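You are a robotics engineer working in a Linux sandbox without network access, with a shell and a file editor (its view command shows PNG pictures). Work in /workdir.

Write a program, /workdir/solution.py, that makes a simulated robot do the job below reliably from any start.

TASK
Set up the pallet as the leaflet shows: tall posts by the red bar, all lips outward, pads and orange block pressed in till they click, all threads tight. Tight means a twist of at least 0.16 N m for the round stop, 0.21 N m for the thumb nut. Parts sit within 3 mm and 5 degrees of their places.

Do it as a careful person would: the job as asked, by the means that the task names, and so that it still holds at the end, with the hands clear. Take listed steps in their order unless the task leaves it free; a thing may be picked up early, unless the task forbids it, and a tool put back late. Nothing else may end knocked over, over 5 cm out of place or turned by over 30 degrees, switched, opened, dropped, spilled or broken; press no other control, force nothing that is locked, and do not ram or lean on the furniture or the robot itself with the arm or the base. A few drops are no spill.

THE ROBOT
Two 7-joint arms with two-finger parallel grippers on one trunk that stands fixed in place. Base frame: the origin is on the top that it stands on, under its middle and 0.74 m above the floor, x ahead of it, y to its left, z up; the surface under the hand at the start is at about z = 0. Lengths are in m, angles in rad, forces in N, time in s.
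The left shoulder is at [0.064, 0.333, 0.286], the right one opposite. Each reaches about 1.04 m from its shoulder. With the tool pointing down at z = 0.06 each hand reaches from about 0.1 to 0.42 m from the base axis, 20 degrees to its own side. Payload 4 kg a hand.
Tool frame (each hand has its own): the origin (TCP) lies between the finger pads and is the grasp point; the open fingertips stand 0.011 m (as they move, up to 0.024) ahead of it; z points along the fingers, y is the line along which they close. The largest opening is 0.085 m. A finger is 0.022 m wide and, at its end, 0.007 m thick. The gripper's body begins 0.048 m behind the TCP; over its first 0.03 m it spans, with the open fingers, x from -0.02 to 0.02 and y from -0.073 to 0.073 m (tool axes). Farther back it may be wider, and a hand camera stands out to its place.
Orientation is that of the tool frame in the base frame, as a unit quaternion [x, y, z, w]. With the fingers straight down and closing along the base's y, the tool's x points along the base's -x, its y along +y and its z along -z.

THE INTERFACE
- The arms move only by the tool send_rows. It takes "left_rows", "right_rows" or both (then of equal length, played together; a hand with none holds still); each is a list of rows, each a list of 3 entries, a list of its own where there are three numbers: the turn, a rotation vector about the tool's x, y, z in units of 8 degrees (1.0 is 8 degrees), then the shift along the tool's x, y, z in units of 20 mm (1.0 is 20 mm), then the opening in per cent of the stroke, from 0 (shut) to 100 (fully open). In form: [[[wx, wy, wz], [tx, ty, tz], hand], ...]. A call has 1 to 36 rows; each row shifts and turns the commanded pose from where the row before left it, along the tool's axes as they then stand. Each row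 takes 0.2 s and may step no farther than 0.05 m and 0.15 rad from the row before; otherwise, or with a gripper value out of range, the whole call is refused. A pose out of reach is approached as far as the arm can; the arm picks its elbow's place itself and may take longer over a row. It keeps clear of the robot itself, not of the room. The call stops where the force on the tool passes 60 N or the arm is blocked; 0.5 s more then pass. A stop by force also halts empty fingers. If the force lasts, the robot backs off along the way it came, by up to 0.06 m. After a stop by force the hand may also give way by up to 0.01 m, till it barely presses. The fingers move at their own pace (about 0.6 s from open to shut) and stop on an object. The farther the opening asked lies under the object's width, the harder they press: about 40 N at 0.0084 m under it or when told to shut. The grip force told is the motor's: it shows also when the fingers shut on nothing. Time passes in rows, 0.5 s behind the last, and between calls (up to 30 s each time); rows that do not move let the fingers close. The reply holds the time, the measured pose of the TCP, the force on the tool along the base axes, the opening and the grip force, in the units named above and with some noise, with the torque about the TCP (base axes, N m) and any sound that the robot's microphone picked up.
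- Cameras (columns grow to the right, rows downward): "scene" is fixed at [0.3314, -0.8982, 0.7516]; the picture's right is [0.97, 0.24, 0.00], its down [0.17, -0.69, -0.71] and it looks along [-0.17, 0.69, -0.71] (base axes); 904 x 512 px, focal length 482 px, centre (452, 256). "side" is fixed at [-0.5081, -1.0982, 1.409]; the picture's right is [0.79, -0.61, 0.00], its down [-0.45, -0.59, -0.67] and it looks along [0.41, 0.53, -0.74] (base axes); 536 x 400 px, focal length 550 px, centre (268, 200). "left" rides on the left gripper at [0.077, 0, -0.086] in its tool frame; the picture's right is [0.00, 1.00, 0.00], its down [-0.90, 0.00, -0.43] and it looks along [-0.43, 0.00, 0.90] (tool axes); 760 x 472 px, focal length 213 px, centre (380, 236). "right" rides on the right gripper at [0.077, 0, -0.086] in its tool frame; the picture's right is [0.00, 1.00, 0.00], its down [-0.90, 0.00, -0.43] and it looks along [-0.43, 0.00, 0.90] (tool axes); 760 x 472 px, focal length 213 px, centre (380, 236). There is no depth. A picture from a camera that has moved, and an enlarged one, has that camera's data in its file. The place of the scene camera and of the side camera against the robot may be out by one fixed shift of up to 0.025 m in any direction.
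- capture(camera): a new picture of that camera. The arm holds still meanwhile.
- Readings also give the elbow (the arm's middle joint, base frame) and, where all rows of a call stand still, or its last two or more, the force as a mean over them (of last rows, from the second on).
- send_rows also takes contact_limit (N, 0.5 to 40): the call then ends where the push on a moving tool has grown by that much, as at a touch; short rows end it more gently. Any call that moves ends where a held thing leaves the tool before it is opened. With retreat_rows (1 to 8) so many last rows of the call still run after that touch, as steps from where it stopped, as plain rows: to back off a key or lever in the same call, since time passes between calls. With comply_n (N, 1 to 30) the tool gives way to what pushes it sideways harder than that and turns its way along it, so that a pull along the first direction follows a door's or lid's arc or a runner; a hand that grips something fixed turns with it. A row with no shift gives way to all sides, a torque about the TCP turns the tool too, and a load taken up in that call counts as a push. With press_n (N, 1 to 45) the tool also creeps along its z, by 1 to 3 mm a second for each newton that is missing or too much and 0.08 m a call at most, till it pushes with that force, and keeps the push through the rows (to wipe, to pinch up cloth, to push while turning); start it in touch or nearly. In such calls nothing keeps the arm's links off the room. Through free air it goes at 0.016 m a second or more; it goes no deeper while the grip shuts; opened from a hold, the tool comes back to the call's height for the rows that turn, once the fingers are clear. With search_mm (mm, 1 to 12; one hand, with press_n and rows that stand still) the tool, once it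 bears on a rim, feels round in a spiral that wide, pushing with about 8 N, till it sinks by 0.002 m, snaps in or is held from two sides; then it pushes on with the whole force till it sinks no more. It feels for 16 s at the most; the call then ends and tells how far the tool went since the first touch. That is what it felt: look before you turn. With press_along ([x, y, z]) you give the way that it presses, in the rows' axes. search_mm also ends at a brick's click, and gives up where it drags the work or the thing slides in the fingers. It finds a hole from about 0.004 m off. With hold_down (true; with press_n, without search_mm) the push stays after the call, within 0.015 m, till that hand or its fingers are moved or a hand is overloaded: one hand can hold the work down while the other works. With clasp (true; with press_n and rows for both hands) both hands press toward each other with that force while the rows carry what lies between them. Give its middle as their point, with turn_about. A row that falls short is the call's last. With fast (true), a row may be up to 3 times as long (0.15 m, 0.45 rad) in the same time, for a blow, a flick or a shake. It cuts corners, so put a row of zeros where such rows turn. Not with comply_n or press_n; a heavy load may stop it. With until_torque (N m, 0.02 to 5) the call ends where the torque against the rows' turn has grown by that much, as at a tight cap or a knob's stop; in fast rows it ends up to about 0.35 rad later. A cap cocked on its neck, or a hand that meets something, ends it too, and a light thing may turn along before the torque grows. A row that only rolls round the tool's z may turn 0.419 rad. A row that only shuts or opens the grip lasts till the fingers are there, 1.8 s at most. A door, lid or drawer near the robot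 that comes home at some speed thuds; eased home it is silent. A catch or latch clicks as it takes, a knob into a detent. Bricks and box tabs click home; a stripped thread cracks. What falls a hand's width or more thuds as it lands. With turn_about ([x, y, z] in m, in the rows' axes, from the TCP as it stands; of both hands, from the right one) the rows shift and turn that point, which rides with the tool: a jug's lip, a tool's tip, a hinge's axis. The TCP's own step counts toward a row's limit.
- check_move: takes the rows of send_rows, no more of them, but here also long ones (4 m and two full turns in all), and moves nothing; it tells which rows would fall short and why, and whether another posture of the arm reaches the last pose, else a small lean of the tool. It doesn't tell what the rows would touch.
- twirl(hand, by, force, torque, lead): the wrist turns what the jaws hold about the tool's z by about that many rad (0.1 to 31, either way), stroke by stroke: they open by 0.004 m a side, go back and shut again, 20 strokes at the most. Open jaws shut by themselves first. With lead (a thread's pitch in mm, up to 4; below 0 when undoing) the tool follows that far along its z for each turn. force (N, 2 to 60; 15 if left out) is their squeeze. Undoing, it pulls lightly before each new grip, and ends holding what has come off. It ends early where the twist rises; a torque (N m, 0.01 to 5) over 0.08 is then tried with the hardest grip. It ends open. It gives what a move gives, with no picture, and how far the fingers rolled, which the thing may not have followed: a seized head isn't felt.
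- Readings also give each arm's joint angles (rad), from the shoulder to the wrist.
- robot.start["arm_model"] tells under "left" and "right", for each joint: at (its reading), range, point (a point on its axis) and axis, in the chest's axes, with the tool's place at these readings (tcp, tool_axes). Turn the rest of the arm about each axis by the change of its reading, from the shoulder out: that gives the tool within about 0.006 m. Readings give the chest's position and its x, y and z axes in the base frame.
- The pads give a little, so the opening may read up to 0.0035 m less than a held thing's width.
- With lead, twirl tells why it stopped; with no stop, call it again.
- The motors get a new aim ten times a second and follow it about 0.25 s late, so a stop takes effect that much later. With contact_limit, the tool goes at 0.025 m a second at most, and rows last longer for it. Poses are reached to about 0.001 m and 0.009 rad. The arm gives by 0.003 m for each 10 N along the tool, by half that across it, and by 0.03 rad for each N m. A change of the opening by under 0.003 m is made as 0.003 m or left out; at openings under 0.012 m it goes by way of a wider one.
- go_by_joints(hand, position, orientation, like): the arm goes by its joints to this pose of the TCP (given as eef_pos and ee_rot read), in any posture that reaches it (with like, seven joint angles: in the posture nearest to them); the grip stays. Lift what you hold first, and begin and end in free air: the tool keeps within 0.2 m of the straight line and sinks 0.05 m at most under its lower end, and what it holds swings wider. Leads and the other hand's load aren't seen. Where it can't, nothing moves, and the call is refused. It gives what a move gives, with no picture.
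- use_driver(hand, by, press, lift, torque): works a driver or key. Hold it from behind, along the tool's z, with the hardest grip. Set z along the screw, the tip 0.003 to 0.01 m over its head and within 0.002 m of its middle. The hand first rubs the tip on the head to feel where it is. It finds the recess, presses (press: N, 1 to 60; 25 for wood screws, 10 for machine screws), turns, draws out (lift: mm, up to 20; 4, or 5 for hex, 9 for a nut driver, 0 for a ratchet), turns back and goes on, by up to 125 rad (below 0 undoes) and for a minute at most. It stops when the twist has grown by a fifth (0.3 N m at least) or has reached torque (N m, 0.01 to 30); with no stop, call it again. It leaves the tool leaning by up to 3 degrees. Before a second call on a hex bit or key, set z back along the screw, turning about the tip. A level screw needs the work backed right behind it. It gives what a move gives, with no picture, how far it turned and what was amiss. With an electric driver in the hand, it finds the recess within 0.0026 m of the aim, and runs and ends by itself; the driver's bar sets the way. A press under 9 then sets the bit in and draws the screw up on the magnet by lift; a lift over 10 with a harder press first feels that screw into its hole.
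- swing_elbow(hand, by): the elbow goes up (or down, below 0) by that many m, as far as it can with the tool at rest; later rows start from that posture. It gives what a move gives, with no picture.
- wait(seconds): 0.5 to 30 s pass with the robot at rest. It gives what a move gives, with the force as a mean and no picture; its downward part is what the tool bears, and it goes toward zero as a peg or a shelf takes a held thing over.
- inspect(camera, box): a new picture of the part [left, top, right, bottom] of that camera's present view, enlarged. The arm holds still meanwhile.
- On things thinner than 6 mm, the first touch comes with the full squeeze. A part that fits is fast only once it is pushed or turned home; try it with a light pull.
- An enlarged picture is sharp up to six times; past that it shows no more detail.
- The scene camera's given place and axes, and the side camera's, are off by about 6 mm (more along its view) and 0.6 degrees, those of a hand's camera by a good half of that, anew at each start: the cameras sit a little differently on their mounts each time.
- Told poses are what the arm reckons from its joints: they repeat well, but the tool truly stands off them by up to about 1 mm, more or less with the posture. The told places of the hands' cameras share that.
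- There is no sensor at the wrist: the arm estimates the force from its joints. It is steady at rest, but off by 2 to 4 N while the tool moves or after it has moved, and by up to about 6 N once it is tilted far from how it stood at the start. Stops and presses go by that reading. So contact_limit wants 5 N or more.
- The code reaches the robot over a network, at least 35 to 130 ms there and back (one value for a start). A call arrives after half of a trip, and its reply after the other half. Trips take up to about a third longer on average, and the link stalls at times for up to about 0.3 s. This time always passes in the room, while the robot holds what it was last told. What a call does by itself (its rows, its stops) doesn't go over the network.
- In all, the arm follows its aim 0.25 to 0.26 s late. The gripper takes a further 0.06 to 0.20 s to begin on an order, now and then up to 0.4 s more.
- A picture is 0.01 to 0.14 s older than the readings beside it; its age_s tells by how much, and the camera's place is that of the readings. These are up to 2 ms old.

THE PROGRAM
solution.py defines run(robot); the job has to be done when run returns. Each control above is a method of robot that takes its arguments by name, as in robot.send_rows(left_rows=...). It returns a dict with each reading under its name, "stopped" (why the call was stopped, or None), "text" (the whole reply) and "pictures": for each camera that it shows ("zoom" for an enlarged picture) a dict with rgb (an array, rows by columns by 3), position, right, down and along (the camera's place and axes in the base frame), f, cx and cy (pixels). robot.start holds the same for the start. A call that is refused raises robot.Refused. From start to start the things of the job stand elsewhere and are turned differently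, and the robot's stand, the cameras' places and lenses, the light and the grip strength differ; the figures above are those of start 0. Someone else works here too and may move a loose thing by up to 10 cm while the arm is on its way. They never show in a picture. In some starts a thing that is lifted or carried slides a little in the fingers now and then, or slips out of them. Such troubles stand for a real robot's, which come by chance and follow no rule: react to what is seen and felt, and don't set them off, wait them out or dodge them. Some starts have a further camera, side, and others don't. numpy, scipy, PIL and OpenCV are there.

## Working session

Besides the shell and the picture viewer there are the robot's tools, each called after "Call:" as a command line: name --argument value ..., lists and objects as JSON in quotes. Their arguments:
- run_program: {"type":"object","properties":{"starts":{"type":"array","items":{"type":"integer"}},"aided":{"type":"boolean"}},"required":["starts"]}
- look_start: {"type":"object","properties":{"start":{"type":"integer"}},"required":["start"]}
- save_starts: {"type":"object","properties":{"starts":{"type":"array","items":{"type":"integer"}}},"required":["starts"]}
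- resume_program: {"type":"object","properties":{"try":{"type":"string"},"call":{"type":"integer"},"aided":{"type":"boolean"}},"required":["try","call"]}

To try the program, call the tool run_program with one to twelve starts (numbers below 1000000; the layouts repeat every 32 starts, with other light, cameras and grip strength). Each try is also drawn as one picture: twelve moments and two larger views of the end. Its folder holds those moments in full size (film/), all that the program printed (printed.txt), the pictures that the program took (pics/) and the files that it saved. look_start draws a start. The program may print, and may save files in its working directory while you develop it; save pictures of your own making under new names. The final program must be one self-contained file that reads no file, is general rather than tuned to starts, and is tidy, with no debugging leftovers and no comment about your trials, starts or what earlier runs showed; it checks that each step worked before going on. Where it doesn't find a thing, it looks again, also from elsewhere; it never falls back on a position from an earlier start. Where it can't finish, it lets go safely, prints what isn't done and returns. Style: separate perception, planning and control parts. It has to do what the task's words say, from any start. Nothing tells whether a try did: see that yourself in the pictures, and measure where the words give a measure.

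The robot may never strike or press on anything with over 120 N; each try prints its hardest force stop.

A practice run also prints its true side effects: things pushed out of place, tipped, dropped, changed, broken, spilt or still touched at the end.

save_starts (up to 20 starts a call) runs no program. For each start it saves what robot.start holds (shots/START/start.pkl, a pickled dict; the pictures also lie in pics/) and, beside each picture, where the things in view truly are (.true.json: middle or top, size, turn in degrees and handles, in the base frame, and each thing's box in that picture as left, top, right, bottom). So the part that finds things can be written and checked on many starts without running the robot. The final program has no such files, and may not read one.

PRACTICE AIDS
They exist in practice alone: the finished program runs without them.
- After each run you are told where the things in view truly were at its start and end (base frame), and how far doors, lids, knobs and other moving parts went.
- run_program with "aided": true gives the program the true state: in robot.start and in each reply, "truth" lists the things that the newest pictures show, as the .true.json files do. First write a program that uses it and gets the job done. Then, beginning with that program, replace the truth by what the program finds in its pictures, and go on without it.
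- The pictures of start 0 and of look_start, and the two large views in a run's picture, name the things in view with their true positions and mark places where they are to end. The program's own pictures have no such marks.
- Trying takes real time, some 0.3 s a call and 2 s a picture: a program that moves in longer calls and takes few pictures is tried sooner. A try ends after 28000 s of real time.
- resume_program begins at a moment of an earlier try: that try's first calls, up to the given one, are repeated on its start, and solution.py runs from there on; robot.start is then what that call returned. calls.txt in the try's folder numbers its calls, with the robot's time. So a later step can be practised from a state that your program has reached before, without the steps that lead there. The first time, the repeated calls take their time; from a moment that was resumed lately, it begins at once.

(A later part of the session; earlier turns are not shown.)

```bash
cd /workdir && export PYTHONPATH=$PYTHONPATH:tools OMP_NUM_THREADS=1 && python3 tools/lg.py '022_start34'; python3 tools/lg.py '022_start40'
```

```text
## 022_start34
170 hop left dq 0.65 dp 0.4 [-0.7 0. -0.7 -0. 0. 0. -0.] None
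170 off the way False
597 twirl the twist at the wrist ros 0.3 60 [-0.5 -1.4 -0.5] 0.51 41.6
883 twirl the twist at the wrist ros 0.3 18 [-0.6 -1.6 -0.6] 0.51 41.6
897 twirl the twist at the wrist ros 0.3 60 [0.4 -1.9 -0.3] 0.02 41.1
989 press search off [1.1 0.9 5.2] [-2.88 -0.77 0.41] it sank and bears again
1143 twirl the twist at the wrist ros 0.25 18 [0.1 0.2 -0.4] 1.48 51.5
1159 twirl the twist at the wrist ros 0.25 60 [-0. -0. 0.] 0.05 51.5
1173 twirl the twist at the wrist ros 0.5 60 [0.6 0.4 0.1] 0.15 51.5
1176 on seat stop 0.68 124 [-0.2 -0.1 -0. -3.4 3.2 9.]
1258 press search off [1.8 -0.6 -2.3] [0.61 -0.21 0.81] it sank and bears again
1495 TROUBLE pad no way to take the pad
1495 TROUBLE pad no way to take the pad
1495 TROUBLE pad no way to take the pad
1495 TROUBLE pad no way to take the pad
1495 TROUBLE pad no way to take the pad
1495 TROUBLE pad no way to take the pad
1495 TROUBLE pad no way to take the pad
1495 TROUBLE pad no way to take the pad
1495 TROUBLE pad no way to take the pad
1495 TROUBLE pad no way to take the pad
1495 TROUBLE pad no way to take the pad
1495 TROUBLE pad no way to take the pad
1495 TROUBLE pad no way to take the pad
1495 TROUBLE pad no way to take the pad
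1495 TROUBLE pad no way to take the pad
1495 TROUBLE pad no way to take the pad
1530 end 346 MB cpu 124
## 022_start40
275 hop left dq 0.02 dp 0.5 [0. -0. 0. 0. -0. -0. 0.] stopped (left hand): the held thing left the tool
275 TROUBLE block the block is not where it was
322 push 8 [0.5 1.3 -0.3] [-1.52 -1.62 5.92]
324 push 22 [0.2 1.4 -1.3] [-3.51 -5.96 20.59] snap
632 twirl the twist at the wrist ros 0.3 60 [0.1 0.2 -0.5] 0.59 41.1
685 in hand 0.65 116 [0. 0. -0.2 0.9 27.6 -2.3] 27.5
923 twirl the twist at the wrist ros 0.3 18 [-0.4 -0.6 1.7] 0.64 41.1
938 twirl the twist at the wrist ros 0.3 60 [0.2 -0.1 0.3] 0.2 41.1
982 refused right [-0.64 0.64 0.01 2.39 -1.33 0.84 -0.46] [0.41 0.55 0.03 1.98 -0.82 1.12 2.52] [398.4 -304.1 99.1][162. 43.8 -144.1] [282.5 -20.7 164.4][179.6 -44.1 134.2]
997 hop right dq 0.92 dp 1.4 [-0.6 0.2 -0.9 -0. 0.6 -0.3 -0.6] None
997 off the way False
1012 press search off [-1.4 0.9 4.9] [-1.22 -0.44 1.1] it sank and bears again
1031 on seat stop 0.69 127 [-0. -0.1 4.9 -2.7 1.3 -43.3]
1172 twirl the twist at the wrist ros 0.25 18 [-0.2 -0.8 0.4] 1.48 52.0
1187 twirl the twist at the wrist ros 0.25 60 [-0.6 -1. 0.9] 0.04 51.7
1202 twirl the twist at the wrist ros 0.5 60 [0.2 -0.9 0.2] 0.26 51.7
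1206 on seat stop 0.65 128 [-0.3 -0.2 0.2 -4.8 4.2 16.8]
1472 in hand 0.69 172 [-0.3 -0.1 0. 0.9 6.4 -1.8] 17.2
1521 in hand 0.7 177 [0.5 -0.4 0. -0.6 -13.8 0.6] 17.2
1524 in hand 0.69 179 [-0. -0.2 -0. -0.7 -4.1 0.5] 17.2
1538 TROUBLE pad no way to take the pad
1538 TROUBLE pad no way to take the pad
1538 TROUBLE pad no way to take the pad
1538 TROUBLE pad no way to take the pad
1538 TROUBLE pad no way to take the pad
1538 TROUBLE pad no way to take the pad
1538 TROUBLE pad no way to take the pad
1538 TROUBLE pad no way to take the pad
1538 TROUBLE pad no way to take the pad
1538 TROUBLE pad no way to take the pad
1538 TROUBLE pad no way to take the pad
1538 TROUBLE pad no way to take the pad
1538 TROUBLE pad no way to take the pad
1538 TROUBLE pad no way to take the pad
1538 TROUBLE pad no way to take the pad
1538 TROUBLE pad no way to take the pad
1574 end 341 MB cpu 138
```

```bash
cd /workdir && cat src/42_grasp.py src/53_job.py
```

```text
DOWN = np.diag([-1.0, 1, -1])
SLACK_MM, FINGER_DEPTH_MM = 10, 38
BACK_OFF, RISE, DUMP_HEIGHT = 0.05, 0.065, 0.15


@dataclass
class Grasps:
    """Poses of the tool in a part's frame, with the width between the fingers (mm) and how poor the hold is."""
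    poses: np.ndarray
    widths: np.ndarray
    costs: np.ndarray

    def __getitem__(self, which):
        return Grasps(self.poses[which], self.widths[which], self.costs[which])


def tip_places(contact, body, axes, floors, offset):
    """The best places for the fingertips (mm) on the contact points, for each way of keeping off the floors."""
    reach = np.abs(contact).max() + 14
    tips = ground_grid((offset - 14, -reach), (offset + 14.1, reach), 1 + (reach > 30)).reshape(-1, 3)[:, [0, 2, 1]]
    local = (body @ axes)[None] - tips[:, None]
    tips = tips[~((np.abs(local[..., 0]) < 22) & (local[..., 2] < -FINGER_DEPTH_MM)).any(1)]
    local = (contact @ axes)[None] - tips[:, None]
    inside = np.minimum(11 - np.abs(local[..., 0]), -local[..., 2])
    cover, bite = ramp(inside, 0, 3), inside.max(1)
    middle = cover @ contact / np.maximum(cover.sum(1), 1e-6)[:, None]
    costs = (3 * ramp(bite, 7, 1.5) ** 2 + (1 - cover.sum(1) / cover.sum(1).max(initial=1e-6)) ** 2
             + np.abs(middle[:, 0]) / 25 + np.where(bite < 2.5, np.inf, 0))
    ends = np.stack([(tips + side * 11 * X) @ axes.T for side in (1, -1)])
    clear = [level - (ends @ normal).max(0) for normal, level in floors if normal @ axes[:, 2] > 0.45]
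    limits = [np.all([room >= need for room, need in zip(clear, needs)], 0)
              for needs in itertools.product((-np.inf, -2, 2.3), repeat=len(clear))]
    limits += [np.where(inside > 0, -local[..., 2], 0).max(1) <= depth for depth in (7.1, 16)]
    aimed = costs + (0.2 if offset else 0.01) * np.abs(tips[:, 0] - offset)
    chosen = {np.where(fits, aimed, np.inf).argmin() for fits in limits if np.isfinite(costs[fits]).any()}
    return [(tips[k] @ axes.T, costs[k]) for k in sorted(chosen)]


@functools.cache
def grasps_for(name):
    """A part's grasps: each of its pinches, come at from all round the closing axis."""
    kind, found = KINDS[name], []
    for axis, width, middle, breadth, height, extra in kind.pinches:
        pinch = pose(middle * MM, frame(X if abs(axis[2]) else Z, axis))
        contact = np.array([(u, 0, v) for u in np.linspace(-breadth, breadth, 2 * int(breadth / 3) + 1)
                            for v in np.linspace(-height, height, 15)])
        body = np.unique(np.round(apply(inverse(pinch), kind.shape.solids.skin(4 * MM)) * (1, 0, 1) / MM), axis=0)
        floors = [(normal, (body @ normal).max()) for normal in (X, -X, Z, -Z)]
        if kind.shape.corners[:, 2].min() < -MM < MM < middle[2]:
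            floors.append((-Z, middle[2]))
        for step in range(24 if kind.shape.folds == 1 or middle[1] else 13):
            axes = rot(step * np.pi / 12 * Y) @ DOWN
            for offset in (0, 0.36 * max(breadth, 11), -0.36 * max(breadth, 11))[:1 if step % 6 else 3]:
                for tip, cost in tip_places(contact, body, axes, floors, offset):
                    tool = pinch @ pose(tip * MM - fingertip(width * MM) * axes[:, 2], axes)
                    found += [(either, width, cost + extra) for either in (tool, tool @ turn(Z, np.pi))]
    return Grasps(*map(np.array, zip(*found)))


def set_down(name, place):
    """The poses in which a part can be left at a place on the bench, and how shaky each is."""
    shape, options = SHAPES[name], []
    for up, shaky in KINDS[name].rests:
        axes = frame(up, np.eye(3)[np.abs(up).argmin()]).T
        for yaw in circle(8 if shape.folds or not up[2] else 1):
            R = rot(yaw * Z) @ axes
            options.append((pose(place - R @ shape.middle * (1, 1, 0) - (shape.corners @ R[2]).min() * Z, R), shaky))
    return options


def free_places(scene, thing, count):
    """Roomy places on the bench, in easy reach, the best first."""
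    ground = scene.ground(0.02, 0.09)
    room = (scene.bulk(thing) + scene.trunk).distance(ground + 0.012 * Z, 0.11)
    reach = np.array([np.linalg.norm((ground - arm.kinematics.shoulder)[:, :2], axis=1) for arm in scene.arms])
    worth = (20 * room - 4 * np.abs(reach - 0.45).min(0) - ramp(np.abs(reach - 0.46).max(0), 0.15, 0.3)
             - np.linalg.norm(ground - thing.middle, axis=1) - 3 * ramp(apply(inverse(scene.bench), ground)[:, 0], 0.1, 0.3))
    worth[room < min(thing.shape.radius + 0.02, 0.05)] = -np.inf
    places = []
    while len(places) < count and np.isfinite(worth.max()):
        places.append(ground[worth.argmax()])
        away = np.linalg.norm(ground - places[-1], axis=1)
        worth = np.where(away < 0.07, -np.inf, worth - 0.5 * ramp(away, 0.3, 0))
    return places


@dataclass
class Reach:
    """How an arm gets at a part: the tool's pose there, and its postures when drawn back and when raised."""
    arm: Arm
    tool: np.ndarray
    drawn_back: np.ndarray
    raised: np.ndarray


class Stop:
    """A pose that a part may have on its way, and what it costs each arm to hold it there with each grasp."""

    def __init__(self, spaces, shape, T, grasps, cost=0.0, fussy=0.5, drop=0.0, rise=RISE, rough=False):
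        self.spaces, self.pose, self.grasps, self.cost, self.rise = spaces, T, grasps, cost, rise
        tools = (T @ shape.twins(12 if rough else 24))[:, None] @ grasps.poses
        self.tools, costs = tools, np.full((len(spaces),) + tools.shape[:2], np.inf)
        self.falls = np.zeros(tools.shape[:2])
        lean = np.arccos(np.clip(-tools[..., 2, 2], -1, 1))
        for width in np.unique(grasps.widths).tolist():
            where = np.nonzero((lean < 1.06) & (grasps.widths == width))
            skin = hand_skin(width + SLACK_MM, 0.011 if rough else 0.005, width)
            lift = np.maximum(1.7 * MM - apply(tools[where], skin[ConvexHull(skin).vertices])[..., 2].min(1), 0)
            tools[where], self.falls[where] = shifted(tools[where], lift[:, None] * Z), lift
            where, lift = tuple(index[lift <= drop] for index in where), lift[lift <= drop]
            arms = np.array([space.postures(tools[where], False, SWIVELS[:3] if rough else SWIVELS)[1] for space in spaces])
            for space, own, total in zip(spaces, arms, costs):
                room = np.zeros(len(own))
                room[np.isfinite(own)] = space.hand_room(tools[where][np.isfinite(own)], skin, floor=False)
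                total[where] = (own + np.where(room > 1.2 * MM, 2 * ramp(room, 6 * MM, MM) ** 2, np.inf) + 0.4 * lift / MM
                                + 0.8 * lean[where] + fussy * (lean[where] / 0.8) ** 2 + 1.5 * ramp(lean[where], 0.8, 1.05))
        self.options = costs

    @property
    def costs(self):
        return self.options.min(1)

    @property
    def costs_to_take(self):
        return np.where(self.falls > 0.3 * MM, np.inf, self.options).min(1)

    def reach(self, arm, grasp):
        """Checks the best way for that arm and grasp in full; strikes it out and gives None if it fails."""
        space, width = self.spaces[arm], int(self.grasps.widths[grasp])
        twin = self.options[arm, :, grasp].argmin()
        tool = self.tools[twin, grasp]
        back = tool @ pose(np.linspace(0, -BACK_OFF, 7)[:, None] * Z)
        up = shifted(tool, np.linspace(0, self.rise, 9)[:, None] * Z)
        if (space.hand_room(back, hand_skin(width + SLACK_MM, 0.004), floor=False).min() > MM
                and space.hand_room(up, hand_skin(width, 0.004), floor=False).min() > MM):
            for swivel in SWIVELS:
                (q,), (cost,) = space.postures(tool[None], swivels=(swivel,))
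                ways = [space.glide(q, line[::2]) if cost < 2.5 else [] for line in (back, up)]
                if [len(way) for way in ways] == [4, 5]:
                    return Reach(space.arm, tool, ways[0][-1], ways[1][-1])
        self.options[arm, twin, grasp] = np.inf
        return None


REGRASP = 4.0


class Route:
    """Plans how a part gets to its seat, if need be by setting it down and taking it anew."""

    def __init__(self, scene, thing, seat, shunned=()):
        """Without a seat, the part is only to be cleared out of the way."""
        self.scene, self.thing, self.seat = scene, thing, seat
        self.kind, self.grasps = KINDS[thing.kind], grasps_for(thing.kind)
        self.spaces = [scene.space(arm, thing, parked=True) for arm in scene.arms]
        self.places, self.stops, self.values, self.next = free_places(scene, thing, 12), [], np.zeros(0), -1
        self.goal = self._goal(self.grasps) if seat is not None else None
        self.start = Stop(self.spaces, thing.shape, thing.pose, self.grasps, drop=0.4 * MM)
        for arm, tool in shunned:
            alike = ramp(angle_between(self.start.tools, tool), 1.0, 0.2) * (np.linalg.norm(tool[:3, 3] - thing.middle) < 0.06)
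            self.start.options[scene.arms.index(arm)] += 3 * alike

    def _goal(self, grasps):
        return Stop(self.spaces, self.thing.shape, self.seat, grasps, fussy=self.kind.fussy, rise=RISE + self.kind.entry * MM / 2)

    def _stop(self, T, shaky, grasps):
        drop = 5 * MM if shaky < 1 else MM
        return Stop(self.spaces, self.thing.shape, T, grasps, shaky + REGRASP, drop=drop, rough=True)

    def _widen(self, count):
        """Takes more places to set the part down into account, and finds what remains to be done from each."""
        self.stops += [self._stop(T, shaky, self.grasps) for place in self.places[:count]
                       for T, shaky in set_down(self.thing.kind, place)]
        self.places = self.places[count:]
        self.values = np.array([np.inf if self.goal else stop.cost for stop in self.stops])
        for _ in range(3 if self.goal else 0):
            onward = self._onward().min(0) + self.grasps.costs
            self.values = np.array([stop.cost + (stop.costs_to_take + onward).min() for stop in self.stops])

    def _onward(self):
        """For each stop and, last, the seat: the cost of bringing the part there with each grasp, and on."""
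        last = self.goal.costs if self.goal else np.full(self.start.costs.shape, np.inf)
        return np.array([stop.costs + value for stop, value in zip(self.stops, self.values)] + [last])

    def first_leg(self):
        """How to pick the part up: the reach, the grasp, and the cost of the whole route; None if there is none."""
        for count, good in ((0, 1.7 * REGRASP), (3, 3.2 * REGRASP), (4, 6 * REGRASP), (5, np.inf)):
            self._widen(count)
            for _ in range(300):
                totals = self._onward() + self.start.costs + self.grasps.costs
                k, arm, grasp = np.unravel_index(totals.argmin(), totals.shape)
                if not totals.min() < good:
                    break
                pick = self.start.reach(arm, grasp)
                if pick and (self.stops + [self.goal])[k].reach(arm, grasp):
                    log("plan", pick.arm.side, "direct" if k == len(self.stops) else eul(self.stops[k].pose), "cost", totals.min().round(1),
                        "grasp", eul(self.grasps.poses[grasp]), self.grasps.costs[grasp].round(1), "pick", self.start.costs[arm, grasp].round(1))
                    self.next = k
                    return pick, self.grasps[[grasp]], totals.min()
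        return None

    def second_leg(self, arm, held):
        """Where to take the part as it is now held: the reach, and whether that is at the seat."""
        index = self.scene.arms.index(arm)

        def choices():
            if self.goal and self.next == len(self.stops):
                yield self._goal(held), True
            for count in (0 if self.stops else 3, 9):
                self._widen(count)
                for k in np.argsort(np.minimum(self.values, 99) + [stop.costs[index].min() for stop in self.stops]
                                    - 99 * (np.arange(len(self.stops)) == self.next)):
                    yield self._stop(self.stops[k].pose, self.stops[k].cost - REGRASP, held), False

        for stop, is_seat in choices():
            while np.isfinite(stop.costs[index, 0]):
                reach = stop.reach(index, 0)
                if reach:
                    return reach, is_seat
        return None, False


def plan_turning(scene, thing, seat):
    """How to screw a part down from above: the arm, its posture, the tool on the seated part, and the stroke."""
    kind, step, best = KINDS[thing.kind], np.pi / 12, (0, None)
    width, top = kind.pinches[0][1], kind.top[2] * MM
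    level = top - min(0.68 * top, 0.022) + fingertip(width * MM)
    tools = seat @ pose(level * Z, rot(-circle(24)[:, None] * Z) @ DOWN)
    for arm in scene.arms:
        space = scene.space(arm, thing, parked=True)
        skin = hand_skin(width + 16, 0.004, width)
        room = np.min([space.hand_room(shifted(tools, height * Z), skin) for height in (0, 0.015, 0.035)], 0)
        postures, costs = space.postures(tools)
        for first in np.flatnonzero(np.isfinite(costs)):
            arc = (first + np.arange(13)) % 24
            arc = arc[:np.append(room[arc] > 2.5 * MM, False).argmin()]
            way = space.glide(postures[first], tools[arc])
            stroke = min((len(way) - 2) * step, 2.5, 2.5 - abs(way[-1][6]) + len(way) * step) if way else 0
            raised = space.glide(postures[first], shifted(tools[first], np.array([0.03, 0.06])[:, None] * Z))
            worth = stroke - 0.4 * costs[first] - 0.2 * abs(way[len(way) // 2][6]) + 2 if stroke > 0.4 else 0
            if worth > best[0] and len(raised) == 2:
                best = worth, (arm, raised[-1], tools[first], stroke)
    return best[1]


def plan_dump(scene, arm, thing):
    """A posture with the hand straight down, well over a free place."""
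    tools = pose(np.array(free_places(scene, thing, 5))[:, None] + DUMP_HEIGHT * Z, rot(circle(8)[:, None] * Z) @ DOWN).reshape(-1, 4, 4)
    space = scene.space(arm, thing, parked=True)
    postures, costs = space.postures(tools)
    low = shifted(tools, (0.04 - DUMP_HEIGHT) * Z)
    costs += np.arange(len(tools)) / 16 + np.where(space.hand_room(low, hand_skin(85, 0.01), floor=False) > 0.01, 0, np.inf)
    return postures[costs.argmin()] if np.isfinite(costs.min()) else None


def plan_push(scene, thing):
    """How to press on a part's top with the shut fingers."""
    upright = thing.shape.twin_near(thing.pose, scene.deck.pose) if thing.shape.flips else thing.pose
    poses = [pose((KINDS[thing.kind].top + offset * X) * MM) @ turn(Y, lean) @ turn(Z, angle) @ pose(fingertip(0) * Z, DOWN)
             for offset in (0, 4, -4) for lean in (0, 0.25, -0.25) for angle in circle(4 if thing.shape.folds else 1)]
    pushes = Grasps(np.array(poses), np.zeros(len(poses), int), np.zeros(len(poses)))
    stop = Stop([scene.space(arm, thing, parked=True) for arm in scene.arms], thing.shape, upright, pushes)
    while np.isfinite(stop.costs.min()):
        reach = stop.reach(*np.unravel_index(stop.costs.argmin(), stop.costs.shape))
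        if reach:
            return reach
    return None


def next_leg(scene, kind, seat, shunned):
    """The route of the loose part of that kind that is easiest to mount, or of one that is in the way, and its first leg."""
    loose = [thing for thing in scene.things if thing.kind in KINDS and not thing.base]
    wanted = [thing for thing in loose if thing.kind == kind]
    legs = []
    for thing in wanted:
        route = Route(scene, thing, seat, shunned)
        legs.append((route, route.first_leg()))
        if legs[-1][1] and legs[-1][1][2] < 0.7 * REGRASP:
            break
    legs = [(route, leg) for route, leg in legs if leg]
    if legs:
        return min(legs, key=lambda item: item[1][2])
    places = np.array([thing.middle for thing in wanted] + [seat[:3, 3]])
    for thing in sorted(loose, key=lambda thing: np.linalg.norm(places - thing.middle, axis=1).min()):
        route = Route(scene, thing, None, shunned)
        leg = thing not in wanted and route.first_leg()
        if leg:
            return route, leg
    raise Trouble(f"no way to take the {kind}")


# The leaflet's steps: the kind of part and its seat on the deck (mm, and the turn that puts a lip outward).
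DECK_STEPS = [("block", (-8, 0, 0), 0), ("bar", (-128, 0, 10), 0), ("nut", (-128, 28, 20), 0), ("nut", (-128, -28, 20), 0),
              ("stop", (112, 0, 0), 0), ("tall post", (-68, 56, 0), 0), ("tall post", (-68, -56, 0), np.pi),
              ("short post", (52, 56, 0), 0), ("short post", (52, -56, 0), np.pi)]
PAD_SEATS = {"tall post": pose((0, -3 * MM, 52 * MM)), "short post": pose((0, -3 * MM, 30 * MM))}


class Job:
    """Works through the leaflet's steps, and sets right what goes wrong on the way."""

    def __init__(self, robot):
        self.driver = Driver(robot)
        self.scene, self.lookout = self.driver.scene, Lookout(self.driver)
        self.handler = Handler(self.driver, self.lookout)
        self.todo = [kind for kind, _, _ in DECK_STEPS] + ["pad"] * KINDS["pad"].count

    def do(self):
        self._survey()
        for kind, place, angle in DECK_STEPS:
            self._step(kind, self.scene.deck, pose(np.array(place) * MM, rot(angle * Z)))
        for post in [thing for kind in PAD_SEATS for thing in self.scene.of_kind(kind)]:
            self._step("pad", post, PAD_SEATS[post.kind])

    def _survey(self):
        for _ in range(2):
            try:
                return self.lookout.survey()
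            except Trouble as trouble:
                log("TROUBLE survey", trouble)
                self.lookout.forget()
        self.lookout.survey()

    def _step(self, kind, base, seat):
        shunned, unsure = [], None
        log("=====", kind)
        for _ in range(16):
            try:
                self._unload()
                if unsure is not None:
                    self.lookout.review(unsure)
                    unsure = None
                thing = self._seated(kind, base, seat) or self._move(kind, base, seat, shunned)
                if thing:
                    self._fasten(thing, base, seat)
                    self.todo.remove(kind)
                    return
            except Trouble as trouble:
                log("TROUBLE", kind, trouble)
                unsure = unsure if trouble.place is None else trouble.place
        raise Trouble(f"the {kind} could not be mounted")

    def _seated(self, kind, base, seat):
        """The part that already stands on that seat, if one does."""
        for thing in self.scene.of_kind(kind):
            away, turned = thing.shape.difference(thing.pose, base.pose @ seat)
            if not thing.base and away < (KINDS[kind].sunk + 2) * MM and turned < 0.15:
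                return thing
        return None

    def _move(self, kind, base, seat, shunned):
        """Picks a part up and takes it one leg of its route; gives it if it is then on the seat."""
        route, (reach, grasp, _) = next_leg(self.scene, kind, base.pose @ seat, shunned)
        shunned.append((reach.arm, reach.tool))
        self.handler.pick(route.thing, reach, grasp)
        for _ in range(4):
            load = self.handler.load
            reach, is_seat = route.second_leg(load.arm, load.grasp)
            if reach is None:
                break
            if self.handler.insert(reach, base, seat) if is_seat else self.handler.put_down(reach):
                return load.thing if is_seat else None
        raise Trouble(f"the {kind} cannot be set down as it is held")

    def _fasten(self, thing, base, seat):
        handler, kind, arm = self.handler, KINDS[thing.kind], self.driver.working
        height, _ = handler.height_over(arm, thing, base, seat)
        if kind.pitch:
            height, _ = handler.height_over(handler.screw(thing, base, seat), thing, base, seat)
        elif kind.clicks and not self.driver.heard or height > 1.5 * MM:
            handler.push_home(thing)
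            height, _ = handler.height_over(self.driver.working, thing, base, seat)
        if height > 2.2 * MM:
            raise Trouble(f"the {thing.kind} is not home")
        thing.pose, thing.base = base.pose @ thing.shape.twin_near(seat, inverse(base.pose) @ thing.pose), base

    def _unload(self):
        """Sets down whatever is still held."""
        for attempt in range(4):
            load = self.handler.load
            if load:
                reach, _ = Route(self.scene, load.thing, None).second_leg(load.arm, load.grasp)
                if reach is None or attempt == 3:
                    self.handler.dump()
                self.handler.put_down(reach)

    def clear(self):
        """Lets go, and takes both hands away."""
        with contextlib.suppress(Trouble):
            self._unload()
        with contextlib.suppress(Trouble):
            if self.handler.load:
                self.handler.dump()
        for arm in self.driver.arms:
            with contextlib.suppress(Trouble):
                self.driver.park(arm)


def run(robot):
    job = Job(robot)
    for work in (job.do, job.clear):
        try:
            work()
        except (Trouble, robot.Refused) as trouble:
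            print(f"Stopped: {trouble}.")
    print(f"Not done: {', '.join(job.todo)}." if job.todo else "The pallet is set up.")
```

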